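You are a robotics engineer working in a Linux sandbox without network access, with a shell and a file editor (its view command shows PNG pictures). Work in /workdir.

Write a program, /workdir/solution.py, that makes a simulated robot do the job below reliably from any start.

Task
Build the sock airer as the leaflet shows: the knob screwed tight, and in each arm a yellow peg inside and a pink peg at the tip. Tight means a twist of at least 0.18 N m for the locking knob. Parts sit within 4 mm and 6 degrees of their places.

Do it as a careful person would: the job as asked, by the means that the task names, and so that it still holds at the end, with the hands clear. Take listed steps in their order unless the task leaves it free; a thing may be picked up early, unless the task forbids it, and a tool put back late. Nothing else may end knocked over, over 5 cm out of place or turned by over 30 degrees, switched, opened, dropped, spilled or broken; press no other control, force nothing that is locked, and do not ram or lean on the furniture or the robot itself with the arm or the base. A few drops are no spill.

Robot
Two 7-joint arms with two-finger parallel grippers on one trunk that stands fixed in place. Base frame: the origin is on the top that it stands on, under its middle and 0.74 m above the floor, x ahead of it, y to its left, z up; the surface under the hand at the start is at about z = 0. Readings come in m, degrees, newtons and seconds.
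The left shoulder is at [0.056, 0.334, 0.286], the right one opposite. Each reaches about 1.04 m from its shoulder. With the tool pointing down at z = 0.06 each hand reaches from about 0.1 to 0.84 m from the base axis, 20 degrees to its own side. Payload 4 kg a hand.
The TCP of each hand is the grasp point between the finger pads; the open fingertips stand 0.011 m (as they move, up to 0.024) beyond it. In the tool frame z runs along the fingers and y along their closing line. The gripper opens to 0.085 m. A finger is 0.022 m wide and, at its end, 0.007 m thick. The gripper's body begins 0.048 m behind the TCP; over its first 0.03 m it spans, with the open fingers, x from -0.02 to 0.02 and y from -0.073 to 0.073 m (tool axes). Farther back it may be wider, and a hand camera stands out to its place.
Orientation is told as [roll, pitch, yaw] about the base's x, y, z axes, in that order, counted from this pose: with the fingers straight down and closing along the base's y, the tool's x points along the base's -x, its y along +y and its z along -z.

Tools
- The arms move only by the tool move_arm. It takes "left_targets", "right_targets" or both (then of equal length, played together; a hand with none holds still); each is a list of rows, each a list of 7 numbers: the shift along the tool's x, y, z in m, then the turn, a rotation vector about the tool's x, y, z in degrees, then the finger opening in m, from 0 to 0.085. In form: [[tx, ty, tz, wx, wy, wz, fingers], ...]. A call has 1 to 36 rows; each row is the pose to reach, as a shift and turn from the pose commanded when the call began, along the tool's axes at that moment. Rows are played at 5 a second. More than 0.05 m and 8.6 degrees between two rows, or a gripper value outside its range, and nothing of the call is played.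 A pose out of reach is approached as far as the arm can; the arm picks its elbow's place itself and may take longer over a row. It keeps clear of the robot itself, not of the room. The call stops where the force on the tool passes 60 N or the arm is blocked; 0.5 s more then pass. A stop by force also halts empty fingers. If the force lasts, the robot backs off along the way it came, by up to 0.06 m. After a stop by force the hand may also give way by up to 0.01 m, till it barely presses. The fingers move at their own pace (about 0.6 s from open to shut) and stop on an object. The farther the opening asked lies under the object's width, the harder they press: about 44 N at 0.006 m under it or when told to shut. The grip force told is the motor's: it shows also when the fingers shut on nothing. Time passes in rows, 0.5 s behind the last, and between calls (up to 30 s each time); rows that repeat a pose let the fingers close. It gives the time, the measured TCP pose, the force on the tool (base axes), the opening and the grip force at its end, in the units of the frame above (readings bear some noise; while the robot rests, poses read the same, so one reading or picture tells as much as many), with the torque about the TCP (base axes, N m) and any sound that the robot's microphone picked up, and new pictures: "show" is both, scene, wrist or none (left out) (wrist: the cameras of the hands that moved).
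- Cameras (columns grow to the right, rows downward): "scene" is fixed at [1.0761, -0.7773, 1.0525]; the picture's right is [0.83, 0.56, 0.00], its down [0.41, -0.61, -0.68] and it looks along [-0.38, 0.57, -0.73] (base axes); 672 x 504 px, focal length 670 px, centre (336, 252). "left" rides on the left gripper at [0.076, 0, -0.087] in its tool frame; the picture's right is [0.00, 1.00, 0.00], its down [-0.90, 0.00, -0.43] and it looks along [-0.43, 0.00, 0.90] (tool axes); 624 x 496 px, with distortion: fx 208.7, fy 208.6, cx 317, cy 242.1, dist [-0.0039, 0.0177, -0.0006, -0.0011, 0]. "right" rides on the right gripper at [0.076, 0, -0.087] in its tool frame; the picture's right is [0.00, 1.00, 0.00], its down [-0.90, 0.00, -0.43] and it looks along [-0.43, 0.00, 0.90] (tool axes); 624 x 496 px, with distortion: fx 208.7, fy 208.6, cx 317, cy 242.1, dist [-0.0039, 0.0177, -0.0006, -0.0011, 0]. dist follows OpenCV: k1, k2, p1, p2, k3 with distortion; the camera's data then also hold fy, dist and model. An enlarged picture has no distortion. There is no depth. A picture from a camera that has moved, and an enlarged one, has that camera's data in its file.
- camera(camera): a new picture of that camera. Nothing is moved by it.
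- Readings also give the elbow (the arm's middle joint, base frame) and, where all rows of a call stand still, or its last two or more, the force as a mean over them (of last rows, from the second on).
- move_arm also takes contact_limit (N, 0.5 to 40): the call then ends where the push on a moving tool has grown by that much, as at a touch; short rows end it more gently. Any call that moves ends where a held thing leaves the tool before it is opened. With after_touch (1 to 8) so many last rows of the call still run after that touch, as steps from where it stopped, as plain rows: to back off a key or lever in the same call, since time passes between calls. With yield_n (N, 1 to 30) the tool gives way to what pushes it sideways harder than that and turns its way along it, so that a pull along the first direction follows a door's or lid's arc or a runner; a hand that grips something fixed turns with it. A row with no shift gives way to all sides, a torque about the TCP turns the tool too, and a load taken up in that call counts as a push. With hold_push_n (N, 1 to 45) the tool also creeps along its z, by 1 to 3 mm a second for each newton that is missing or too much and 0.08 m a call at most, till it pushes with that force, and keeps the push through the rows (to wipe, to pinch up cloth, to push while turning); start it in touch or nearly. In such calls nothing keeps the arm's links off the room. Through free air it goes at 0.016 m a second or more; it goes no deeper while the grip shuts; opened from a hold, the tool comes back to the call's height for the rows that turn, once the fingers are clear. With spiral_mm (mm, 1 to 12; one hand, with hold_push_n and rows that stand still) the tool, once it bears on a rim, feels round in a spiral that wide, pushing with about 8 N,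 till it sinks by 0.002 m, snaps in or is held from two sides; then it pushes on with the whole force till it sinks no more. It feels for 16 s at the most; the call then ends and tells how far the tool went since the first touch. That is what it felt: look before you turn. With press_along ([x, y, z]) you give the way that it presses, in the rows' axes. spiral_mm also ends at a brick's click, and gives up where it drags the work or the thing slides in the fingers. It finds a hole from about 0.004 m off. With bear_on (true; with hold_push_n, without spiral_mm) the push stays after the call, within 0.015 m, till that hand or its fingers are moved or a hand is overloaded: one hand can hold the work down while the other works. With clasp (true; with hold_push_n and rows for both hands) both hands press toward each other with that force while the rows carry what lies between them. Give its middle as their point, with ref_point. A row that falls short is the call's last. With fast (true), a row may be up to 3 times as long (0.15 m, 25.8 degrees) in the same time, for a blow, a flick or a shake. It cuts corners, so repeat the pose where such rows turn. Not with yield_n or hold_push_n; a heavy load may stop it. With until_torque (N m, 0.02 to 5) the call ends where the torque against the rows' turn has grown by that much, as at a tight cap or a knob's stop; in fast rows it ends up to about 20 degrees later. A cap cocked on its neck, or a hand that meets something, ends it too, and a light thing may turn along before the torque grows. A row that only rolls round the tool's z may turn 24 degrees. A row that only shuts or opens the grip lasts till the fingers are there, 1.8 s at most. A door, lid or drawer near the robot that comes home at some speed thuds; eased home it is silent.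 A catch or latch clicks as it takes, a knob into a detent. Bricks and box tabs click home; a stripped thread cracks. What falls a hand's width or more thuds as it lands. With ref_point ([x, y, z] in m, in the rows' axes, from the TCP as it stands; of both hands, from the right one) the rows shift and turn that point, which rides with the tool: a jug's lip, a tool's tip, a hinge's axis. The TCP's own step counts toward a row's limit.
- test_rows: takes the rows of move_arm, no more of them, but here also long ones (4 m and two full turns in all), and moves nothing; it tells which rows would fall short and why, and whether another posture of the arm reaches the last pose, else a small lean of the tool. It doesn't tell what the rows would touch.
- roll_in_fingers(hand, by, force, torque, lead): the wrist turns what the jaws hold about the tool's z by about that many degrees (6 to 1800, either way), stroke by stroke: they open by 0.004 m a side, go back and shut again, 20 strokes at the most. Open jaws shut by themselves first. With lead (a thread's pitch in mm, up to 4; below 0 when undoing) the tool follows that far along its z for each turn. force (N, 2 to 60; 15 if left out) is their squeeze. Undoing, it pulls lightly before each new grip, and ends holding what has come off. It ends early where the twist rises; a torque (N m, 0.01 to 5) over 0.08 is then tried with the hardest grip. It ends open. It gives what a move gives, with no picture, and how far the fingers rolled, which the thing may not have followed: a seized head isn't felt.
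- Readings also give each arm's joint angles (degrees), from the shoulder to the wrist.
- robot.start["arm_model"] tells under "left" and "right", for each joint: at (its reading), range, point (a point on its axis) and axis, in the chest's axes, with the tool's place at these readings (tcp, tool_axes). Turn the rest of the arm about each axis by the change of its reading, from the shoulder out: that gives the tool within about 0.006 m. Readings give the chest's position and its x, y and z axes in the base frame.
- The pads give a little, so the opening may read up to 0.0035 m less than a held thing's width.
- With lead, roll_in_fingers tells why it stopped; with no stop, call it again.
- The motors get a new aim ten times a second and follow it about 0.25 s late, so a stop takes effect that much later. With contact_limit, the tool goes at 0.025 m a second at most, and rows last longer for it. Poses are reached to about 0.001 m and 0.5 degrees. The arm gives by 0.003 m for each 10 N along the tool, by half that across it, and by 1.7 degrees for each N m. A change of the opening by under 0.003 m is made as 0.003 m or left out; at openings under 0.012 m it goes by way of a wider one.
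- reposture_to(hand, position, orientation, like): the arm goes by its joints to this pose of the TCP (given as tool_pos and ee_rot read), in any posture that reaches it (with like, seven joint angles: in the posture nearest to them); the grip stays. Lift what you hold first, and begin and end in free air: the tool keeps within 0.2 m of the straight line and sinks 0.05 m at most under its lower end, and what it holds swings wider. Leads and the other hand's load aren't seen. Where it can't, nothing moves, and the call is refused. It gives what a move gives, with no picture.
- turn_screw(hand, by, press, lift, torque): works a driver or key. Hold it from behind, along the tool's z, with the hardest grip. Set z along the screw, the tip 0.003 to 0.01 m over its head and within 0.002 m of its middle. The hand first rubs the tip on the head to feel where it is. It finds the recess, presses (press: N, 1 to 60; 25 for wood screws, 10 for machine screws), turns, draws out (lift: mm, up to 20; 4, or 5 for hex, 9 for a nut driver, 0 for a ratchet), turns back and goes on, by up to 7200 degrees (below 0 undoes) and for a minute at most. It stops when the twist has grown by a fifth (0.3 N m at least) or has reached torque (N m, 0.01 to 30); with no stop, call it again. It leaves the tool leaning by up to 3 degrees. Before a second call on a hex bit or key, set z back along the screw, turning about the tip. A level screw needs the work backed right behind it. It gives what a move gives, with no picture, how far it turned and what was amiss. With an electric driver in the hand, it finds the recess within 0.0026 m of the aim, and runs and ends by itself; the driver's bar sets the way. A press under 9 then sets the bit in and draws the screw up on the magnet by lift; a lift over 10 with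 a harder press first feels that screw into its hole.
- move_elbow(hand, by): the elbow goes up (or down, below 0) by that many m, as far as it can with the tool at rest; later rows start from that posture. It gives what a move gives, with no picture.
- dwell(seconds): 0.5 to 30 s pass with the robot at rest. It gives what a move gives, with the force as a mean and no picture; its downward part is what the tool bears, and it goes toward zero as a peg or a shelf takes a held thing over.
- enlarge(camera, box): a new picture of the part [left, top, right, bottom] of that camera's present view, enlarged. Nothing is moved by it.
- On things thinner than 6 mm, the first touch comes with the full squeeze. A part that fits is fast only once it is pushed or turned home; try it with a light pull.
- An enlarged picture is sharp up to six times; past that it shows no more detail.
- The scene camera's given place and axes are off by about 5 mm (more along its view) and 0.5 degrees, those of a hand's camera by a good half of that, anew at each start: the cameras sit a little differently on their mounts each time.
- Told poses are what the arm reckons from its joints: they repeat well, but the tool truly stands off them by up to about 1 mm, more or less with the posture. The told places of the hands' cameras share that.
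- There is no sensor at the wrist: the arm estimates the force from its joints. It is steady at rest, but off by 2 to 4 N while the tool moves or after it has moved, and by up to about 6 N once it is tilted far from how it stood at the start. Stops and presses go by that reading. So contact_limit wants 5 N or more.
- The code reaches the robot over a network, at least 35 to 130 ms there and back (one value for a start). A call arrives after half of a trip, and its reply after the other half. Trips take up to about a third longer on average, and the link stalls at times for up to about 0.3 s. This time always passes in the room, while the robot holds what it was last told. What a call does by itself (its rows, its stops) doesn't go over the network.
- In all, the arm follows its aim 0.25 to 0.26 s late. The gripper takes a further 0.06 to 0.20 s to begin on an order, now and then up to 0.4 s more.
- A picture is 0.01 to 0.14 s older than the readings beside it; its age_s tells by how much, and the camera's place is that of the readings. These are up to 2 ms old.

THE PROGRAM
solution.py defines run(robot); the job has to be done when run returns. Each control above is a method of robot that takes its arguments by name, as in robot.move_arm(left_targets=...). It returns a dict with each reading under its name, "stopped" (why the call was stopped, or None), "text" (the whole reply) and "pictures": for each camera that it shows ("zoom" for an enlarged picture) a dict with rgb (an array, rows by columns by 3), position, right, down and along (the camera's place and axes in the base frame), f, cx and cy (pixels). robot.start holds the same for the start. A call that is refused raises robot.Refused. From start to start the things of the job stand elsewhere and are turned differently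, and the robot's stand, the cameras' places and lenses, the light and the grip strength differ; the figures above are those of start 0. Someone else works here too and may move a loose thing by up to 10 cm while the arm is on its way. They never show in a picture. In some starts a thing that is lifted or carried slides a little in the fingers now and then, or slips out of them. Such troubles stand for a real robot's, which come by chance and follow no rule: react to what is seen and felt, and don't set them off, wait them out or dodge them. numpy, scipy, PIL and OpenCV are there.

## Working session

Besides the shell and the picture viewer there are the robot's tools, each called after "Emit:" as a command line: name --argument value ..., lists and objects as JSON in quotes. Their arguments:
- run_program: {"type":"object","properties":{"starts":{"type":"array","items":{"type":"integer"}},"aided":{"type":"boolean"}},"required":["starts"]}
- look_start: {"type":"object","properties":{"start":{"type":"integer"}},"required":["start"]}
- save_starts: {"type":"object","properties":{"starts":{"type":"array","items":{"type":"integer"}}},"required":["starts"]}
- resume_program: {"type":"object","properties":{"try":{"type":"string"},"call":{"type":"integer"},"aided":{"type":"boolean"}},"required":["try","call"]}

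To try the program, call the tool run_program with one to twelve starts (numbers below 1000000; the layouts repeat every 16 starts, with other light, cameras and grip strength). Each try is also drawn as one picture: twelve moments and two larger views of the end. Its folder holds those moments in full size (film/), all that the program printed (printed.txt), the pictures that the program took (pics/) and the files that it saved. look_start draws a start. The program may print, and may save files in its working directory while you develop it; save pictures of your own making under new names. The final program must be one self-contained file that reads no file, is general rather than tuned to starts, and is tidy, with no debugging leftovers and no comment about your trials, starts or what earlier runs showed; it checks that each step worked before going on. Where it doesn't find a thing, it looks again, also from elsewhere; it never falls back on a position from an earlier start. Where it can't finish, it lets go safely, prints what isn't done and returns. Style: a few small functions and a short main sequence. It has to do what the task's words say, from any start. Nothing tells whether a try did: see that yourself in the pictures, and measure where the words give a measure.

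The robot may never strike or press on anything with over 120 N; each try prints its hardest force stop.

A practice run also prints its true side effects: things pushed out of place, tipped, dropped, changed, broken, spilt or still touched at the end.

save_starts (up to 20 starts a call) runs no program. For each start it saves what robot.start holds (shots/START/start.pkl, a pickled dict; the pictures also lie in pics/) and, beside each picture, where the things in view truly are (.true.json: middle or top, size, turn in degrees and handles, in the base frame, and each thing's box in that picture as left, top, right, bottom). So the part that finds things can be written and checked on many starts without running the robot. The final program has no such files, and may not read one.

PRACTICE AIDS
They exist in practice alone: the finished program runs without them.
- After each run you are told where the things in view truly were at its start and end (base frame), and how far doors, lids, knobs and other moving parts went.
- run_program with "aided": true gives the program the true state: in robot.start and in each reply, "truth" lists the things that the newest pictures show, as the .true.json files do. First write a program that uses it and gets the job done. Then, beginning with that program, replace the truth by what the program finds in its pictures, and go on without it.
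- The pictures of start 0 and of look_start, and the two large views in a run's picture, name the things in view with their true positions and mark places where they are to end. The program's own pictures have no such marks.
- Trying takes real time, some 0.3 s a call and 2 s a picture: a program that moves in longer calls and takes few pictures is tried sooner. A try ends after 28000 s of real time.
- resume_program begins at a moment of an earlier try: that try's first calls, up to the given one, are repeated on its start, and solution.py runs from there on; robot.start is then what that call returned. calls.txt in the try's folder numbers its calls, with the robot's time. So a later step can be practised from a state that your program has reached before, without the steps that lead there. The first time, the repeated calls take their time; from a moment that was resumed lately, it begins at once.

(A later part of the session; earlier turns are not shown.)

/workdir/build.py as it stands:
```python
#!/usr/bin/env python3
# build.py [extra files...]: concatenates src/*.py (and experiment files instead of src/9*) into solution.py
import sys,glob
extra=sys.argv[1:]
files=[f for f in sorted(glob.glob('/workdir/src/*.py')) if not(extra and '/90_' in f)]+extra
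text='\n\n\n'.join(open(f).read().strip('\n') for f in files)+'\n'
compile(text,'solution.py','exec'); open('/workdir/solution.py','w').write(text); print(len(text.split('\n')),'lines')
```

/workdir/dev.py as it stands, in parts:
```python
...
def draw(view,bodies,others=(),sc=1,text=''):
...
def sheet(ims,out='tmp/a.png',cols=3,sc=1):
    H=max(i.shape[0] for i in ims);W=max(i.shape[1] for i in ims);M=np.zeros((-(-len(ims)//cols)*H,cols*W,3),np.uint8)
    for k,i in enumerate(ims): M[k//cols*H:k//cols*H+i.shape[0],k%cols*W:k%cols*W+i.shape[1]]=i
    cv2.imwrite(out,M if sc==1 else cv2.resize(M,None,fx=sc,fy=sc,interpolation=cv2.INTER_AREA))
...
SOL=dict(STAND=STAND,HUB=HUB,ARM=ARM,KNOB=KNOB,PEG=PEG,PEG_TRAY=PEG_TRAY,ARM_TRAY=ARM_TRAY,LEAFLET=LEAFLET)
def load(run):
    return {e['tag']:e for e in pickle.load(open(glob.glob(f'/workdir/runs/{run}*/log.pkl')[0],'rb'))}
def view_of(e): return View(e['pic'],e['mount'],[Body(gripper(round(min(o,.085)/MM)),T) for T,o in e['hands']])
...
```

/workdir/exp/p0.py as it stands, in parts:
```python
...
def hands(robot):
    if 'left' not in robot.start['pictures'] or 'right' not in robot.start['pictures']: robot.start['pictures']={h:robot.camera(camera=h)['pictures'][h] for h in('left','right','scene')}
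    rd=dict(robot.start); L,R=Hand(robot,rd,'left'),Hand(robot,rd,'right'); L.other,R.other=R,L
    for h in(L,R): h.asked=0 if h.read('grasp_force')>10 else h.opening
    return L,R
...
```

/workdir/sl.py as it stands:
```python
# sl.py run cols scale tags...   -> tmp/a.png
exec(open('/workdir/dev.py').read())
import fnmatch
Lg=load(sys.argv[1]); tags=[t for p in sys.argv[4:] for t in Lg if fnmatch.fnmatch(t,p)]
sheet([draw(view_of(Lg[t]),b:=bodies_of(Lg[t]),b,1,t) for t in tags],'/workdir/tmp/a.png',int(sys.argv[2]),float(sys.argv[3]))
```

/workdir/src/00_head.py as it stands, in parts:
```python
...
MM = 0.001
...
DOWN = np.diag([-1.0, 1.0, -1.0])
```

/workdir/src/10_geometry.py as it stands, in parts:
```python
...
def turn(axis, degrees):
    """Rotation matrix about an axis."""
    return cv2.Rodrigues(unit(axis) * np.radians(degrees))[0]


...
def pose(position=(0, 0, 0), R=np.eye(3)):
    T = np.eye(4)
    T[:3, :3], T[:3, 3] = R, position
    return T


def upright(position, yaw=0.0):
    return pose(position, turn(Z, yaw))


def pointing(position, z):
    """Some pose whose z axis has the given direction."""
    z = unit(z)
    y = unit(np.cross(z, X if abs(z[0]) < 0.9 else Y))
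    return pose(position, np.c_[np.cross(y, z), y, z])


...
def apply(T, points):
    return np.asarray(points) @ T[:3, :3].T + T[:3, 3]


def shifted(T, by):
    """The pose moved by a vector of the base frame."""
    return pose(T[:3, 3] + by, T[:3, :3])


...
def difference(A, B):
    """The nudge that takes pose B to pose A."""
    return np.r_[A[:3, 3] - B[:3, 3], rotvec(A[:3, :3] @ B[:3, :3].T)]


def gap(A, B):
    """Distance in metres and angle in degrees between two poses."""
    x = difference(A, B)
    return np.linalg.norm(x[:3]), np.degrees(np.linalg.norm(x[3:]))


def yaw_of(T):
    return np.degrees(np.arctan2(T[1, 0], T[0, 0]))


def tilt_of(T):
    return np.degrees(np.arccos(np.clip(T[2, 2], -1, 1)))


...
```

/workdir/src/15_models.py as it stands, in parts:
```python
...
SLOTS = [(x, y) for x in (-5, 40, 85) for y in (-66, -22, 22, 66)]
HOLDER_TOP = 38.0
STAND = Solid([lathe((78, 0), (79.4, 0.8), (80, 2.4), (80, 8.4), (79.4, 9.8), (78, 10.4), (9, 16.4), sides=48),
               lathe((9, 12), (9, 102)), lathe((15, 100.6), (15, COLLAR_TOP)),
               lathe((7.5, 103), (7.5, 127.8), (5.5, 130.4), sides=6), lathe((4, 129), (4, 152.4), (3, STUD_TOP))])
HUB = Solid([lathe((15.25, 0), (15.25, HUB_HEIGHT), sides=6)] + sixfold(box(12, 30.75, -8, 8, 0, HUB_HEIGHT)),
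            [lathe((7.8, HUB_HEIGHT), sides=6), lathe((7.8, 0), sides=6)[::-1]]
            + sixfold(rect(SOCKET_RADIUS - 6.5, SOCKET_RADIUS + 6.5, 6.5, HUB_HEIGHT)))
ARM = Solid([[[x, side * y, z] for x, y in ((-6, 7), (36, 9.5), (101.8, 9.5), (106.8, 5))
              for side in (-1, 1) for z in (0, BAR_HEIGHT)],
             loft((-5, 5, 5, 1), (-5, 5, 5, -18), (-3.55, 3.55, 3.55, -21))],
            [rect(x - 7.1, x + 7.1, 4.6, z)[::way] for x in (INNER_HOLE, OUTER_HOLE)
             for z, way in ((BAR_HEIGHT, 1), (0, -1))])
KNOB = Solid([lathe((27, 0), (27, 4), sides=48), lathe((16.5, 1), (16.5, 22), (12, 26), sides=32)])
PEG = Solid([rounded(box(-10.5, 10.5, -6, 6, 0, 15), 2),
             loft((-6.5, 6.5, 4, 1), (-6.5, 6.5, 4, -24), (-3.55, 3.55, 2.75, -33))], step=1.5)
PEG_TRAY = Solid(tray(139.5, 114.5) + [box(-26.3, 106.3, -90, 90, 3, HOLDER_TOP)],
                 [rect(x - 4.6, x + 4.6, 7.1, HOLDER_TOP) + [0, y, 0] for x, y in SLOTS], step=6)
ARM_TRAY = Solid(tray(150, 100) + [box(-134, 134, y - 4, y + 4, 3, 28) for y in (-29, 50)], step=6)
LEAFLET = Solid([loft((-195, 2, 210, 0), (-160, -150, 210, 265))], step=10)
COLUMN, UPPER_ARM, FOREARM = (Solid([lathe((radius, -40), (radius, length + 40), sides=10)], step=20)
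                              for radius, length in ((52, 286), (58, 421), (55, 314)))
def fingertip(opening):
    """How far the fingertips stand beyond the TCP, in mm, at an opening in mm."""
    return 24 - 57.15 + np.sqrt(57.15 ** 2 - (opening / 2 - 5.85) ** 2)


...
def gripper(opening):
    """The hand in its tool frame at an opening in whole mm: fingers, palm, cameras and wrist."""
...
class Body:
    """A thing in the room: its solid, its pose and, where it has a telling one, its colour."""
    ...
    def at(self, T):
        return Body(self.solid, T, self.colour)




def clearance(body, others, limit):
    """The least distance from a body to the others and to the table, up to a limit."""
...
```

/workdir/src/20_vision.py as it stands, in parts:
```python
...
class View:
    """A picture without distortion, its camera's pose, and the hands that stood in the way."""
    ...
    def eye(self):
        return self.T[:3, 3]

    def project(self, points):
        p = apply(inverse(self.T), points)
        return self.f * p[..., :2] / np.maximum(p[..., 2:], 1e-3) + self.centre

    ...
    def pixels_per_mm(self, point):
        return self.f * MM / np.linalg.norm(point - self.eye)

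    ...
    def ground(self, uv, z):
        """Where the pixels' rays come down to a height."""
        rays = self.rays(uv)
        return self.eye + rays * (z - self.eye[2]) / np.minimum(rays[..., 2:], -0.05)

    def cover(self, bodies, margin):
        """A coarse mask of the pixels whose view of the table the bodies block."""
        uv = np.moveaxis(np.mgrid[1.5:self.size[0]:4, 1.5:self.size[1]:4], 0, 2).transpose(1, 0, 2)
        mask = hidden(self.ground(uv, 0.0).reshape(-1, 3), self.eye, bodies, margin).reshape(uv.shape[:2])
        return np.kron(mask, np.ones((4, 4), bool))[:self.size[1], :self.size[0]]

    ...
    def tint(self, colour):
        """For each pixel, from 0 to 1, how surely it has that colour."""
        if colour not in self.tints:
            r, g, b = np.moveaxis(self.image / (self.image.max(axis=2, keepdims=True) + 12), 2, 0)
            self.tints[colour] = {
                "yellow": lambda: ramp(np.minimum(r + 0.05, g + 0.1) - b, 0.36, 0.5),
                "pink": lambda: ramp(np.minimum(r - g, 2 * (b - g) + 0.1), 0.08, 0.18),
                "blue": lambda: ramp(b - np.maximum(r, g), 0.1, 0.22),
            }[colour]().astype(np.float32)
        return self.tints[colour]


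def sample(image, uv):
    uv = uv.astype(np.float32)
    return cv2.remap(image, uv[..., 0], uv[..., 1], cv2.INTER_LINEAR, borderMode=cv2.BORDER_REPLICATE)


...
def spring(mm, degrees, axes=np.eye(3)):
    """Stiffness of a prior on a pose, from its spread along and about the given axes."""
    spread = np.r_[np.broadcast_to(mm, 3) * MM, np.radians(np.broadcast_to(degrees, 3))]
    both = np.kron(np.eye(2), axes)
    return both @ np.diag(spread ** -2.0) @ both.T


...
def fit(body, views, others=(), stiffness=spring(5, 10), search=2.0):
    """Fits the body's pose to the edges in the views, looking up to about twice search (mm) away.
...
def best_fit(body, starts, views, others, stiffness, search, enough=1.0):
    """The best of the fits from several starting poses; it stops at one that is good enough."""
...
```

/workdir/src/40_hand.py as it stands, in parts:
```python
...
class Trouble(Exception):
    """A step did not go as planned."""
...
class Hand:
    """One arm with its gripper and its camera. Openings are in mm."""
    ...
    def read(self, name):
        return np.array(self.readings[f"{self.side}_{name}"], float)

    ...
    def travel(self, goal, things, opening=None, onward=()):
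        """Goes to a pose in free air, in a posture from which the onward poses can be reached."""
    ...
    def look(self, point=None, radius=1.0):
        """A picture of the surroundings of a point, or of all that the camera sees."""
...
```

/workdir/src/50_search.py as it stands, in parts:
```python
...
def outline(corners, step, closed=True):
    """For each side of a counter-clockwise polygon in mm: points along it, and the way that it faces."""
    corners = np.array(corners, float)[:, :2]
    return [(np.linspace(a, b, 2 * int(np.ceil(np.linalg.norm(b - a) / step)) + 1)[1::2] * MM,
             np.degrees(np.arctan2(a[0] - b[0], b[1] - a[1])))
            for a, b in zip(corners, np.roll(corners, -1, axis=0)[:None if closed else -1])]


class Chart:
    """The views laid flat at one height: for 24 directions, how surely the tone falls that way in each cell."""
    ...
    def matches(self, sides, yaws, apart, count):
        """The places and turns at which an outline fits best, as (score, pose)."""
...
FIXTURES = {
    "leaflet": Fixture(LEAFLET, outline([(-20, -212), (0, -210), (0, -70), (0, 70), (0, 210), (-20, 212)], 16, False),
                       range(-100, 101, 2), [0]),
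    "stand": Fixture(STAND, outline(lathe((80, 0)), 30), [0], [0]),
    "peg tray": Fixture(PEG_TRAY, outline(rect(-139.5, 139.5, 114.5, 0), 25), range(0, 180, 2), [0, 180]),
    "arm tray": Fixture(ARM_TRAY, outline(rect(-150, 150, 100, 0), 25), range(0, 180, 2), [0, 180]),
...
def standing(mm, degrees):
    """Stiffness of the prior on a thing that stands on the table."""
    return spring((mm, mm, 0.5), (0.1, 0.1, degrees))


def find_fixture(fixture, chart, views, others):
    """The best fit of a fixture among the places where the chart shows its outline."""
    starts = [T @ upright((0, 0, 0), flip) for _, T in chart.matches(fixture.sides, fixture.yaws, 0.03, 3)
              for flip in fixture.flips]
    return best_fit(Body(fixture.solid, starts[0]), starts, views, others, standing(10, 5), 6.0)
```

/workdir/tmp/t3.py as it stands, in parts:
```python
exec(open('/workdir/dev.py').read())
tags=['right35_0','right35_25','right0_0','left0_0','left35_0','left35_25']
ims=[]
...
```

View /workdir/tmp/a.png

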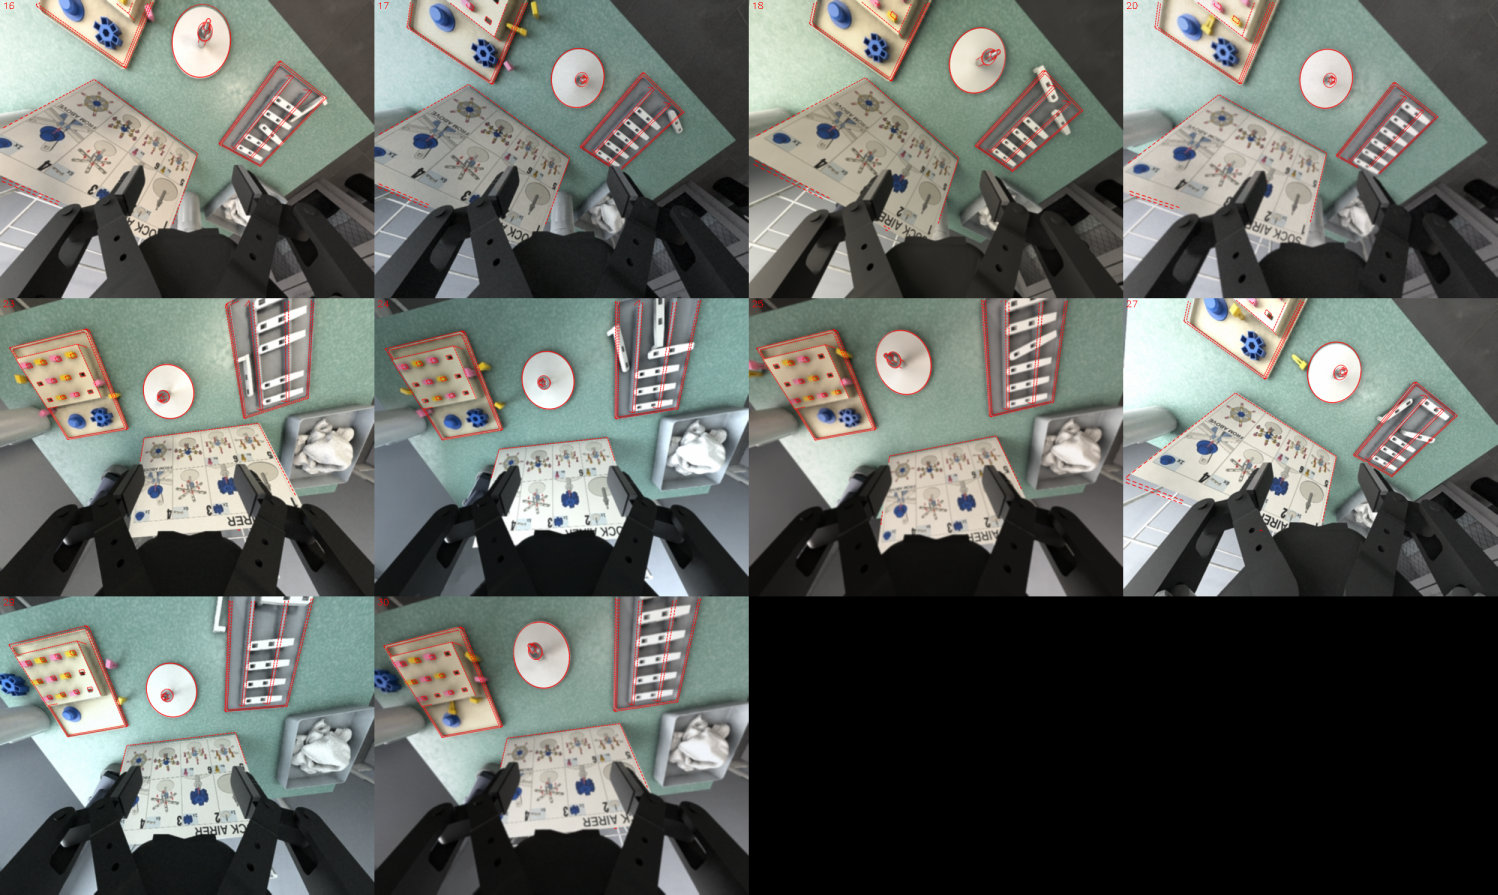

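```bash
cd /workdir && cat > tmp/t4.py <<'E'
exec(open('/workdir/dev.py').read())
ims=[]
for s in (16,17,18,20,23,24,25,27,29,30):
    Lg=load(f'010_start{s}')
    for t in ('left35_0' if s in(23,24,25,29,30) else 'left0_0','right35_25'):
        v=view_of(Lg[t]); c=v.project(np.array([.24,.23,.02]) if s in(23,24,25,29,30) else np.array([.51,.23,.02])).astype(int)
        x0=np.clip(c[0]-110,0,624-220); y0=np.clip(c[1]-90,0,497-180)
        im=v.image[y0:y0+180,x0:x0+220,::-1].clip(0,255).astype(np.uint8)
        m=np.zeros_like(im,dtype=float)
        for col,bgr in(('yellow',(0,255,255)),('pink',(255,0,255)),('blue',(255,80,0))): m+=v.tint(col)[y0:y0+180,x0:x0+220,None]*bgr
        ims+=[im,m.clip(0,255).astype(np.uint8)]
sheet(ims,'tmp/a.png',8,.95)
E
python3 tmp/t4.py
```

```text
(no output)
```

View /workdir/tmp/a.png

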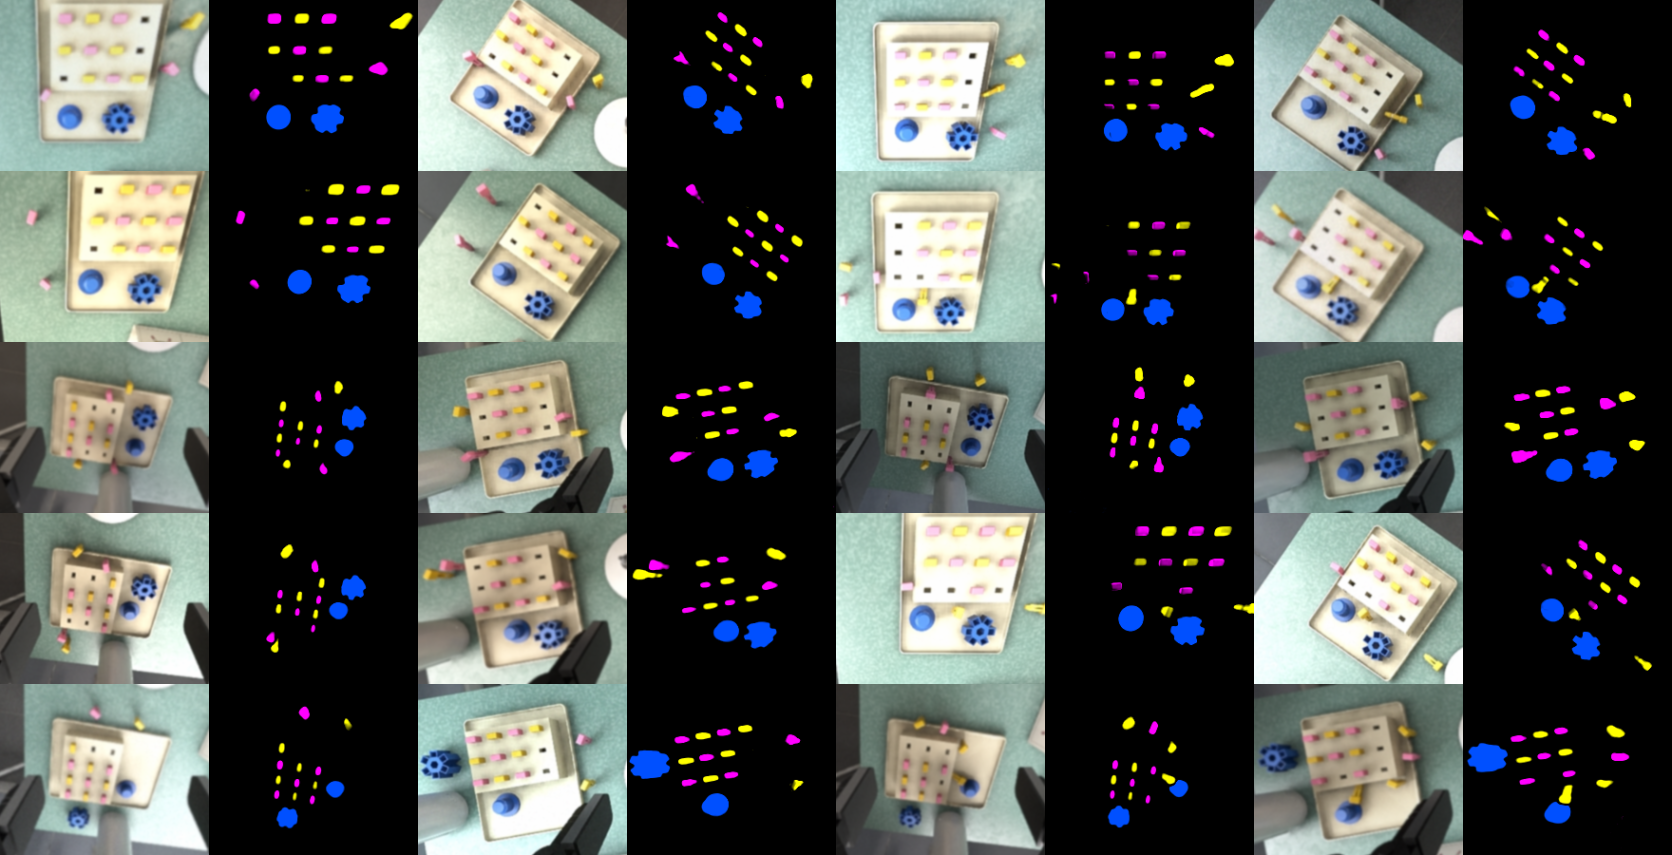

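```bash
cd /workdir && cat > tmp/t5.py <<'E'
exec(open('/workdir/dev.py').read())
P=[]
for s in (16,17,18,20,23,24,25,27,29,30):
    Lg=load(f'010_start{s}')
    for t in ('left35_0' if s in(23,24,25,29,30) else 'left0_0','right35_25','right35_0','left35_25'):
        v=view_of(Lg[t]); c=v.project(np.array([.24,.23,.02]) if s in(23,24,25,29,30) else np.array([.51,.23,.02])).astype(int)
        x0=np.clip(c[0]-110,0,624-220); y0=np.clip(c[1]-90,0,497-180)
        im=v.image[y0:y0+180,x0:x0+220]
        g=np.abs(cv2.Laplacian(im,-1)).sum(2)+np.hypot(cv2.Sobel(im,-1,1,0),cv2.Sobel(im,-1,0,1)).sum(2)/8
        P.append(im[g<22])
for r in ('005','007','009'):
    for t,e in load(r).items(): P.append(View(e['pic']).image[::6,::6].reshape(-1,3))
P=np.vstack(P); mx=P.max(1); r,g,b=(P/(mx[:,None]+12)).T
ims=[]
for name,f,lo,hi in(('yellow',np.minimum(r+.05,g+.1)-b,-.1,.9),('pink r-g',r-g,-.1,.5),('pink',np.minimum(r-g,2*(b-g)+.1),-.1,.5)):
    im=np.zeros((600,540,3),np.uint8)+30
    x=(mx*2).astype(int); y=(599-(f-lo)/(hi-lo)*599).astype(int); ok=(y>=0)&(y<600)
    im[y[ok],x[ok]]=(P[ok,::-1]/mx[ok,None].clip(1)*255).astype(np.uint8)
    for t in np.arange(0,hi,.1): yy=int(599-(t-lo)/(hi-lo)*599); cv2.putText(im,f'{t:.1f}',(512,yy),0,.4,(255,255,255)); im[yy,::8]=255
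    cv2.putText(im,name,(4,14),0,.5,(255,255,255)); ims.append(im)
sheet(ims)
E
python3 tmp/t5.py
```

```text
(no output)
```

View /workdir/tmp/a.png

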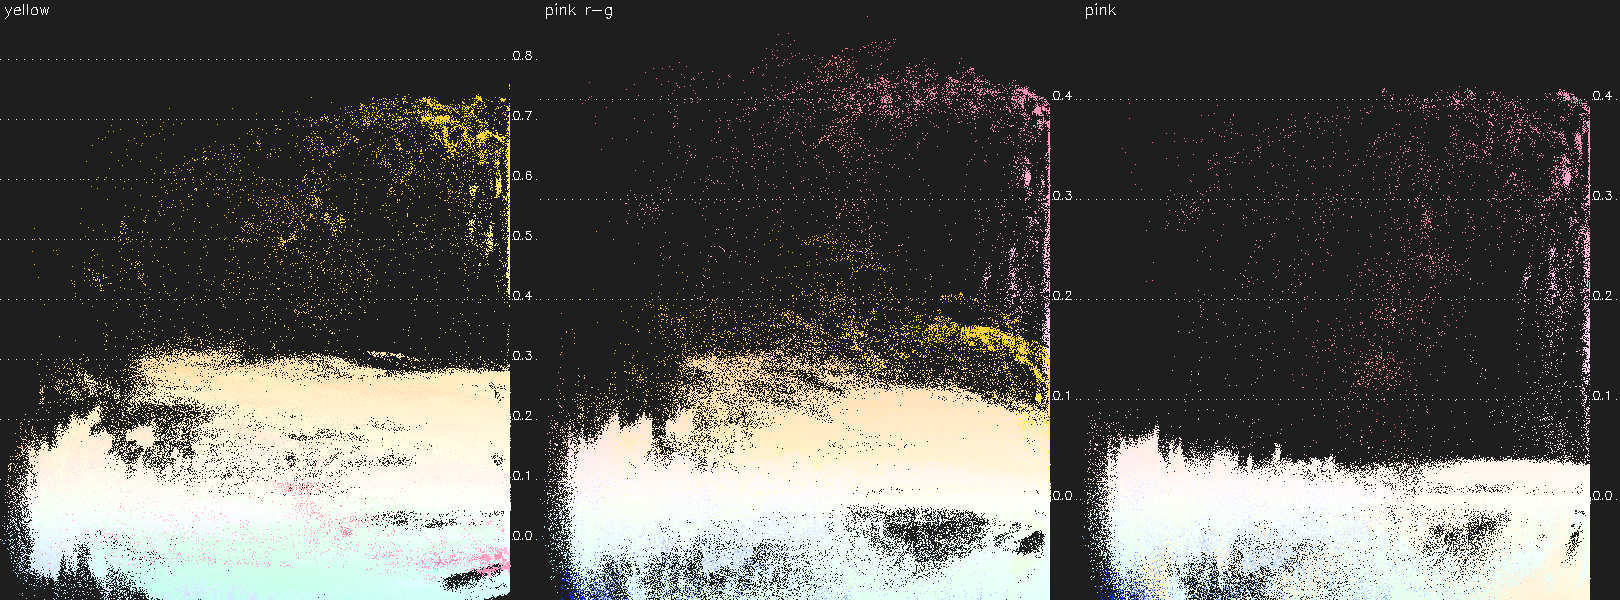

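```bash
cd /workdir && cat > tmp/t6.py <<'E'
exec(open('/workdir/dev.py').read())
pos={16:(.565,-.019),17:(.499,-.08),18:(.582,-.104),20:(.5,-.073),23:(.403,-.011),24:(.441,-.004),25:(.449,.061),27:(.52,-.084),29:(.409,-.019),30:(.478,.037)}
ring=np.array([[.06*np.cos(a),.06*np.sin(a),.012] for a in np.arange(0,6.28,.1)])
for s,p in pos.items():
    Lg=load(f'010_start{s}'); out=[]
    for t in ('left35_0','left35_25','right35_0','right35_25'):
        v=view_of(Lg[t]); c=np.median(sample(v.image,v.project(ring+[*p,0])[None])[0],axis=0); out.append(f'{c.max():4.0f} {c[0]/c[1]:.2f} {c[2]/c[1]:.2f}')
    print(s,' | '.join(out))
E
python3 tmp/t6.py
```

```text
16  254 0.99 1.00 |  241 0.98 1.00 |  254 1.04 0.95 |  255 1.00 0.98
17  255 1.00 1.00 |  254 1.00 1.00 |  201 0.98 0.98 |  210 0.99 0.99
18  245 1.03 0.93 |  233 1.03 0.92 |  218 1.02 0.92 |  236 1.02 0.92
20  254 1.00 1.00 |  254 1.00 0.99 |  230 1.02 0.98 |  229 1.02 0.98
23  236 1.04 0.97 |  248 1.05 0.97 |  248 1.01 0.96 |  246 1.01 0.97
24  183 0.99 1.00 |  178 0.99 1.00 |  223 0.96 0.99 |  209 0.97 0.99
25  254 1.03 0.95 |  253 1.04 0.95 |  224 1.06 0.94 |  237 1.05 0.94
27  254 1.00 1.00 |  252 1.00 0.98 |  254 1.00 1.00 |  254 1.00 1.00
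29  254 1.00 1.00 |  240 1.00 1.00 |  252 0.95 1.00 |  254 1.00 1.00
30  226 1.03 0.96 |  228 1.03 0.96 |  219 1.02 0.97 |  221 1.02 0.97
```

```bash
cd /workdir && python3 - <<'E'
s=open('src/20_vision.py').read()
s=s.replace("0.36, 0.5)","0.33, 0.43)").replace("0.08, 0.18)","0.06, 0.12)")
open('src/20_vision.py','w').write(s)
E
cat > src/45_parts.py <<'E'
# ---------------------------------------------------------------- parts, their grips and their seats

Grasp = namedtuple("Grasp", "T width cost family")
Site = namedtuple("Site", "centre across up half_across half_up width cost")


class Kind:
    """One kind of part. Spins are the turns that leave it the same; entry is how far it goes in, in mm."""

    def __init__(self, name, solid, colour, count, spins, entry, sites):
        self.name, self.solid, self.colour, self.count, self.sites = name, solid, colour, count, sites
        self.spins, self.entry = [upright((0, 0, 0), 360 * k / spins) for k in range(spins)], entry * MM

    @cached_property
    def grasps(self):
        """Tool poses in the part's frame: all round each pair of faces, with the pads at several depths."""
        result = []
        for number, site in enumerate(self.sites):
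            face = np.array([a * site.half_across * site.across + b * site.half_up * site.up
                             for a, b in itertools.product(np.linspace(-0.9, 0.9, 10), repeat=2)])
            closing = np.cross(site.across, site.up)
            for angle, y in itertools.product(range(0, 360, 15), (1, -1)):
                z = turn(closing, angle) @ -site.up
                R = np.c_[np.cross(y * closing, z), y * closing, z]
                for aside, depth in itertools.product((0, -7, 7), (-1, 1.5, 3.5, 5.5, 8, 12)):
                    covered = np.mean((np.abs(face @ R[:, 0] - aside) < 11) & (face @ z < depth))
                    tcp = (site.centre + R @ [aside, 0, depth - fingertip(site.width)]) * MM
                    if covered > 0.28:
                        cost = site.cost + 4 * (1 - covered) ** 2 + 0.1 * abs(aside) + 0.02 * abs(depth - 5.5)
                        result.append(Grasp(pose(tcp, R), round(site.width), cost, (number, angle, y)))
        return result

    @cached_property
    def grasp_table(self):
        return np.array([g.T for g in self.grasps]), np.array([g.cost for g in self.grasps])


def around(count, z, half_across, half_up, width, cost=0.0):
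    """Gripping sites across a part's upright axis, in evenly spread directions."""
    return [Site(Z * z, turn(Z, 180 * k / count) @ Y, Z, half_across, half_up, width, cost) for k in range(count)]


PEG_SITES = [Site(Z * 7.5, X, Z, 9.5, 6.5, 12, 0), Site(Z * 7.5, Y, Z, 5, 6.5, 21, 0.2),
             Site(Z * -16, X, Z, 6.5, 8, 8, 0.6), Site(Z * -16, Y, Z, 4, 8, 13, 0.6)]
ARM_SITES = [Site(np.array([x, 0, 5]), X, Z, 11, 5, 19, cost) for x, cost in ((47, 0), (68, 0.8), (90, 1.6))] + [
    Site(np.array([x, 0, 5]), X, Y, 11, 9, 10, cost) for x, cost in ((22, 0.4), (47, 0), (70, 0.3), (94, 0.6))]

HUBS = Kind("hub", HUB, "blue", 1, 6, 25.8, around(3, 17, 8, 9, 61.5))
ARMS = Kind("arm", ARM, None, 6, 1, 21, ARM_SITES)
KNOBS = Kind("locking knob", KNOB, "blue", 1, 12, 6, around(6, 15, 3, 7, 33) + around(6, 2, 3, 2, 54, 1.5))
YELLOW_PEGS = Kind("yellow peg", PEG, "yellow", 6, 2, 33, PEG_SITES)
PINK_PEGS = Kind("pink peg", PEG, "pink", 6, 2, 33, PEG_SITES)
KINDS = [HUBS, ARMS, KNOBS, YELLOW_PEGS, PINK_PEGS]


class Part(Body):
    def __init__(self, kind, T):
        super().__init__(kind.solid, T, kind.colour)
        self.kind = kind


class Seat:
    """A place for a part on the body that takes it: a position in mm and a turn, in that body's frame."""

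    def __init__(self, kind, holder, position, yaw=0.0):
        self.kind, self.holder, self.part = kind, holder, None
        self.place = upright((0, 0, 0), yaw) @ pose(np.array(position) * MM)

    @property
    def T(self):
        T = self.holder.T @ self.place
        return upright(T[:3, 3], yaw_of(T))
E
cat >> src/50_search.py <<'E'


BAR_SIDES = outline([(-56, -8), (0, -8), (56, -8), (56, 8), (0, 8), (-56, 8)], 8)
ATTITUDES = np.array([turn(Z, yaw) @ turn(Y, pitch) @ turn(Z, roll) for pitch in range(0, 181, 15)
                      for yaw in range(0, 360 if pitch % 180 else 1, 15) for roll in range(0, 180, 15)])


def blobs(view, colour, known):
    """The patches of a colour that no known body explains, each as its pixels, with their area in mm2."""
    mask = (view.tint(colour) > 0.5) & ~view.cover([*view.hands, *known], 0.002)
    labels, _ = ndimage.label(mask)
    patches = [np.c_[x, y] for y, x in ndimage.value_indices(labels, ignore_value=0).values()]
    return [(uv, len(uv) / view.pixels_per_mm(view.ground(uv.mean(axis=0), 0.03)) ** 2) for uv in patches]


def sightings(kind, view, known, centre):
    """Rough poses at which a wide view may show a part of this kind, the likeliest first."""
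    if kind.colour:
        least, most = (25, 2500) if kind.solid is PEG else (500, 12000)
        spots = [view.ground(uv.mean(axis=0), 0.03) for uv, area in blobs(view, kind.colour, known) if least < area < most]
        spots = sorted(spots, key=lambda spot: np.linalg.norm(spot - centre))
        return [pose(spot) for spot in spots if np.linalg.norm(spot - centre) < 0.35]
    chart = Chart([view], known, 0.025, centre[:2], (0.3, 0.3), 0.0025, 5)
    return [shifted(T, Z * 0.025) for score, T in chart.matches(BAR_SIDES, range(0, 180, 3), 0.025, 10) if score > 0.6]


def along_ray(view, point, z):
    return view.ground(view.project(point), z)


def bar_guesses(view, rough):
    """Poses of an arm that is seen as a light bar: either end first, on any face, level or leaning."""
    for roll, pitch, z in ((0, 0, 0.033), (0, 11, 0.02), (0, -6, 0.025), (90, 0, 0.012), (270, 0, 0.012), (180, 0, 0.01),
                           *((roll, pitch, 0.03) for roll in (0, 90, 180, 270) for pitch in (-25, 25))):
        for end in (0, 180):
            R = rough[:3, :3] @ turn(Z, end) @ turn(Y, pitch) @ turn(X, roll)
            yield pose(along_ray(view, rough[:3, 3], z), R) @ pose((-0.0504, 0, -0.005))


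def patch_guesses(kind, view, rough, known):
    """Poses of a part whose outline would be like that of the patch of its colour at a rough place."""
    aim = view.project(rough[:3, 3])
    patches = [uv for uv, area in blobs(view, kind.colour, known) if area > 20]
    if not patches:
        return
    uv = min(patches, key=lambda uv: np.linalg.norm(uv - aim, axis=1).min() - 0.1 * np.sqrt(len(uv)))
    sight = pointing(view.eye, view.rays(uv.mean(axis=0)))
    angles = np.radians(np.arange(0, 360, 15))
    ways = np.c_[np.cos(angles), np.sin(angles)]
    rays = view.rays(uv) @ sight[:3, :3]
    seen = ((rays[:, :2] / rays[:, 2:]) @ ways.T).max(axis=0)
    corners = kind.solid.corners[ConvexHull(kind.solid.corners).vertices] - kind.solid.middle
    turned = corners @ ATTITUDES.transpose(0, 2, 1)
    model = (turned @ (sight[:3, :2] @ ways.T)).max(axis=1)
    resting = (0.004 - turned[..., 2].min(axis=1) - view.eye[2]) / sight[2, 2]
    distance = np.minimum(model.mean(axis=1) / seen.mean(), resting + 0.004)
    misfit = seen * distance[:, None] - model
    shift = misfit @ ways / (len(ways) / 2)
    misfit = np.sqrt(np.mean((misfit - shift @ ways.T) ** 2, axis=1)) + 0.01 * np.abs(resting - distance)
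    for _ in range(10):
        i = misfit.argmin()
        yield pose(apply(sight, np.r_[shift[i], distance[i]]), ATTITUDES[i]) @ pose(-kind.solid.middle)
        for spin in kind.spins:
            misfit[np.einsum("nij,ij->n", ATTITUDES, ATTITUDES[i] @ spin[:3, :3]) > 1 + 2 * np.cos(np.radians(22))] = np.inf
    low, high = kind.solid.corners[:, 2].min(), kind.solid.corners[:, 2].max()
    for yaw in range(0, 360 // len(kind.spins), 30):
        yield upright(view.ground(uv.mean(axis=0), high - low - 0.005) - Z * (high - 0.007), yaw)


def identify(kind, view, rough, others, likely=()):
    """The best fit of a part of this kind to what an enlarged view shows at a rough place."""
    known = [body for body in others if body.colour == kind.colour]
    guesses = patch_guesses(kind, view, rough, known) if kind.colour else bar_guesses(view, rough)
    stiffness = spring((4, 4, 8), 12, view.T[:3, :3])
    return best_fit(Part(kind, rough), itertools.chain(likely, guesses), [view], others, stiffness, 2.5, 0.85)
E
cat > src/70_room.py <<'E'
# ---------------------------------------------------------------- what stands where

FOUND = 0.55


def lookout(hand, inward, pitch=0):
    """A high pose ahead of the hand's shoulder, turned toward the other hand by so many degrees."""
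    ahead = turn(Z, inward if hand.side == "right" else -inward)
    return pose(hand.kinematics.shoulder * [1, 1, 0] + ahead @ [0.42 + pitch / 500, 0, 0.36],
                ahead @ turn(Z, 180) @ DOWN @ turn(Y, pitch))


class Room:
    """The hands, and the things on the table as they were last seen."""

    def __init__(self, robot):
        readings = dict(robot.start)
        self.hands = left, right = Hand(robot, readings, "left"), Hand(robot, readings, "right")
        left.other, right.other = right, left
        self.fixtures, self.loose, self.seats, self.looks = {}, [], [], 0

    @property
    def stand(self):
        return self.fixtures["stand"]

    @property
    def things(self):
        return [*self.fixtures.values(), *self.loose, *(seat.part for seat in self.seats if seat.part)]

    def besides(self, *bodies):
        return [thing for thing in self.things if thing not in bodies]

    def missing(self, kind):
        return kind.count - sum(getattr(thing, "kind", None) is kind for thing in self.things)

    def park(self, hand):
        if gap(hand.T, lookout(hand, -30))[0] > 0.01:
            hand.travel(lookout(hand, -30), self.things)

    def go(self, hand, T, opening=None, onward=()):
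        """Takes one hand to a pose, with the other out of its way."""
        self.park(hand.other)
        hand.travel(T, self.things, opening, onward)

    def view_from_above(self, point, distance, choice=0):
        """Brings a camera over a point, from another side for each choice, and gives its hand."""
        for hand in sorted(self.hands, key=lambda hand: abs(np.linalg.norm(hand.kinematics.shoulder - point) - 0.5)):
            vantages = list(itertools.islice(hand.vantages(point, distance, self.things), 4 * choice + 1))
            if vantages:
                self.go(hand, vantages[-1])
                return hand
        raise Trouble("no camera gets there")

    def find_fixtures(self):
        """Looks over the whole table with both hands and finds the leaflet, the stand and the trays."""
        views = []
        for stops in (((0, 0), (35, 0), (35, 25)), ((-30, 0), (15, 25), (55, 0))):
            for hand, stop in itertools.product(self.hands, stops):
                self.go(hand, lookout(hand, *stop))
                views.append(hand.look())
            chart = Chart(views, (), 0.008, (0.45, 0), (0.48, 0.76), 0.004, 3)
            for name, fixture in FIXTURES.items():
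                self.fixtures.pop(name, None)
                found = find_fixture(fixture, chart, views, self.things)
                if found.score > 0.35:
                    self.fixtures[name] = Body(fixture.solid, found.T)
            if len(self.fixtures) == len(FIXTURES):
                return
        if "stand" not in self.fixtures:
            raise Trouble("the stand is not to be seen")

    def calibrate(self, hand):
        """Measures the stand from three sides, and with it how the hand's camera sits."""
        point, views, sides = apply(self.stand.T, Z * 0.125), [], []
        for apart in (0, 100, 100, 50, 50):
            vantages = (T for T in hand.vantages(point, 0.2, self.things) if all(gap(T, B)[1] > apart for B in sides))
            if len(sides) < 3 and (T := next(vantages, None)) is not None:
                self.go(hand, T)
                sides.append(T)
                views.append(hand.look(point, 0.06))
        self.stand.T = fit(self.stand, views, (), standing(10, 1), 6.0).T
        for _ in range(2):
            hand.mount, T = calibrate(self.stand, views, standing(10, 2))
            starts = [T @ upright((0, 0, 0), yaw) for yaw in range(-30, 30, 10)]
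            self.stand.T = best_fit(self.stand, starts, views, (), standing(1, 10), 1.0).T

    def explore(self, point, kinds, choice=0):
        """Looks at the table round a point and notes the parts of these kinds that are not yet known."""
        hand = self.view_from_above(point, 0.36, choice)
        wide = hand.look()
        for tray in (body for body in self.fixtures.values() if body.solid in (PEG_TRAY, ARM_TRAY)):
            if np.linalg.norm(tray.middle - point) < 0.15:
                found = fit(tray, [hand.look(tray.middle, 0.16)], self.besides(tray), standing(5, 2), 4.0)
                tray.T = found.T if found.score > 0.35 else tray.T
        for kind in kinds:
            known = [body for body in self.things if body.solid is LEAFLET or getattr(body, "kind", None) is kind]
            for rough in sightings(kind, wide, known, point):
                if self.missing(kind):
                    self.examine(hand, kind, rough)

    def examine(self, hand, kind, rough):
        """Takes an enlarged look at a sighting and notes the part if it is there."""
        view, tray = hand.look(rough[:3, 3], kind.solid.radius + 0.018), self.fixtures.get("peg tray")
        slots = [tray.T @ upright(np.r_[slot, HOLDER_TOP] * MM, 90) for slot in SLOTS] if tray and kind.solid is PEG else []
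        slots = [T for T in slots if np.linalg.norm(along_ray(view, rough[:3, 3], 0.046) - apply(T, Z * 0.008)) < 0.008]
        found = identify(kind, view, rough, self.things, slots)
        part = Part(kind, found.T)
        if found.score > FOUND and found.seen > 45 and clearance(part, self.loose, 0) > -0.004:
            self.loose.append(part)
E
cat > exp/dbg.py <<'E'
import pickle,time,sys
np.set_printoptions(precision=2,suppress=True,linewidth=200)
LOG=[]; OUT=open('trace.txt','w'); CLOCK=[0,time.time()]
def say(*a): print(f'{CLOCK[0]:6.1f}/{time.time()-CLOCK[1]:4.0f}',*a,file=OUT,flush=True)
def show6(x): return np.round(x*[1e3,1e3,1e3,57.3,57.3,57.3],1)
NAMES={id(v):k for k,v in dict(STAND=STAND,HUB=HUB,ARM=ARM,KNOB=KNOB,PEG=PEG,PEG_TRAY=PEG_TRAY,ARM_TRAY=ARM_TRAY,LEAFLET=LEAFLET,COLUMN=COLUMN,UPPER_ARM=UPPER_ARM,FOREARM=FOREARM).items()}
def pack(bodies): return [(NAMES[id(b.solid)],b.T.copy(),b.colour) for b in bodies if id(b.solid) in NAMES]
def where(T): return f"p={np.round(T[:3,3]*1e3,1)} yaw={yaw_of(T):.1f} tilt={tilt_of(T):.1f}"
def caller(n=2):
    f=sys._getframe(n); names=[]
    while f and len(names)<2:
        if f.f_code.co_name not in('inner','best_fit','refit','<genexpr>','<listcomp>','<lambda>','line','play') and not f.f_code.co_name.startswith('_'): names.append(f.f_code.co_name)
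        f=f.f_back
    return '<'.join(names)
_call=Hand.call; NCALL=[0]
def _call2(self,control,**k):
    r=_call(self,control,**k); CLOCK[0]=r.get('time',CLOCK[0]); NCALL[0]+=1
    if control!='enlarge':
        rows=k.get(self.side+'_targets',[])
        say(f"   c{NCALL[0]} {self.side[0]} {control if not rows else len(rows)} {caller()} p={np.round(self.T[:3,3]*1e3,1)} F={self.read('wrist_force')} op={self.read('opening')*1e3:.1f}",self.read('joint angles').round() if len(rows)>5 or not rows else '',(r['stopped'] or '')[:110],*[l for l in r['text'].split('\n') if l.split(':')[0] not in r and 'mean' not in l][:2])
    return r
Hand.call=_call2
_look=Hand.look
def _look2(self,point=None,radius=1.0):
    v=_look(self,point,radius); p=dict(self.readings['pictures']['zoom']); p['rgb']=cv2.imencode('.jpg',p['rgb'],[1,93,cv2.IMWRITE_JPEG_SAMPLING_FACTOR,cv2.IMWRITE_JPEG_SAMPLING_FACTOR_444])[1]
    v.entry=dict(tag=f'v{len(LOG)}',why=caller(),pic=p,mount=self.mount,side=self.side,hands=[(x.T,x.opening*MM) for x in (self,self.other)],point=point,things=pack(ROOM[0].things),bodies=[],fits=[]); LOG.append(v.entry); return v
Hand.look=_look2
DEPTH=[0]
def _wrap(name):
    fn=globals()[name]
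    def inner(body,*a,**k):
        DEPTH[0]+=1; t=time.time()
        try: f=fn(body,*a,**k)
        finally: DEPTH[0]-=1
        if not DEPTH[0]:
            views=[x for y in a for x in (y if isinstance(y,list) else [y]) if isinstance(x,View)]
            e=views[0].entry; e['bodies']+=pack([body.at(f.T)]); e['fits'].append((body.T.copy(),f.score,f.seen))
            say(f" fit {e['tag']} {caller()} {body.colour or ''}{NAMES[id(body.solid)]} {where(f.T)} score={f.score:.2f} seen={f.seen:.0f} d={show6(difference(f.T,body.T))} {time.time()-t:.1f}s")
        return f
    globals()[name]=inner
for _n in('fit','best_fit','refit'):
    if _n in globals(): _wrap(_n)
ROOM=[None]; _init=Room.__init__
def _init2(self,robot): _init(self,robot); ROOM[0]=self
Room.__init__=_init2
def save():
    room=ROOM[0]; pickle.dump(LOG,open('log.pkl','wb'))
    pickle.dump(dict(things=pack(room.things),mounts=[h.mount for h in room.hands],start={k:v for k,v in room.hands[0].robot.start.items() if k!='truth'}),open('room.pkl','wb'))
E
cat > exp/s2.py <<'E'
def run(robot):
    room=Room(robot)
    try:
        room.find_fixtures()
        for hand,tray,kinds in((room.hands[1],'arm tray',[ARMS]),(room.hands[0],'peg tray',[HUBS,KNOBS,YELLOW_PEGS,PINK_PEGS])):
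            room.calibrate(hand); say('mount',show6(difference(hand.mount,np.eye(4))))
            room.explore(room.fixtures[tray].middle,kinds)
        print('missing',[room.missing(k) for k in KINDS],CLOCK[0],round(time.time()-CLOCK[1]))
    finally: save()
E
python3 - <<'E'
s=open('/workdir/dev.py').read()
s=s[:s.index('SOL=')]+'''SOL=dict(STAND=STAND,HUB=HUB,ARM=ARM,KNOB=KNOB,PEG=PEG,PEG_TRAY=PEG_TRAY,ARM_TRAY=ARM_TRAY,LEAFLET=LEAFLET,COLUMN=COLUMN,UPPER_ARM=UPPER_ARM,FOREARM=FOREARM)
def rundir(run): return glob.glob(f'/workdir/runs/{run}*')[0]
def load(run): return {e['tag']:e for e in pickle.load(open(rundir(run)+'/log.pkl','rb'))}
def view_of(e):
    p=dict(e['pic'])
    if p['rgb'].ndim<3: p['rgb']=cv2.imdecode(p['rgb'],1)
    return View(p,e['mount'],[Body(gripper(round(min(o,.085)/MM)),T) for T,o in e['hands']])
def unpack(L): return [Body(SOL[n],T,c) for n,T,c in L]
def bodies_of(e): return unpack(e.get('bodies',[]))
'''
open('/workdir/dev.py','w').write(s)
open('/workdir/sl.py','w').write('''# sl.py run cols scale tags...   -> tmp/a.png ; a tag may be run:tag; +tag draws all known things; -tag draws none
exec(open('/workdir/dev.py').read())
import fnmatch,functools
ld=functools.cache(load); ims=[]
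for p in sys.argv[4:]:
    run,p=p.split(':') if ':' in p else (sys.argv[1],p); Lg=ld(run); mode=p[0] if p[0] in '+-' else ''
    for t in Lg:
        e=Lg[t]
        if fnmatch.fnmatch(t,p.lstrip('+-')) or fnmatch.fnmatch(e.get('why',''),p.lstrip('+-')):
            b=unpack(e['things']) if mode=='+' else [] if mode=='-' else bodies_of(e)
            fixed=[x for x in unpack(e.get('things',[])) if x.solid in(PEG_TRAY,) and mode=='' and all(y.solid is not x.solid for y in b)]
            ims.append(draw(view_of(e),b,b+fixed,1,run[-2:]+' '+t+' '+e.get('why','')+' '+' '.join(f'{f[1]:.2f}' for f in e.get('fits',[]))))
sheet(ims,'/workdir/tmp/a.png',int(sys.argv[2]),float(sys.argv[3]))
''')
E
python3 build.py exp/dbg.py exp/s2.py
```

```text
1189 lines
```

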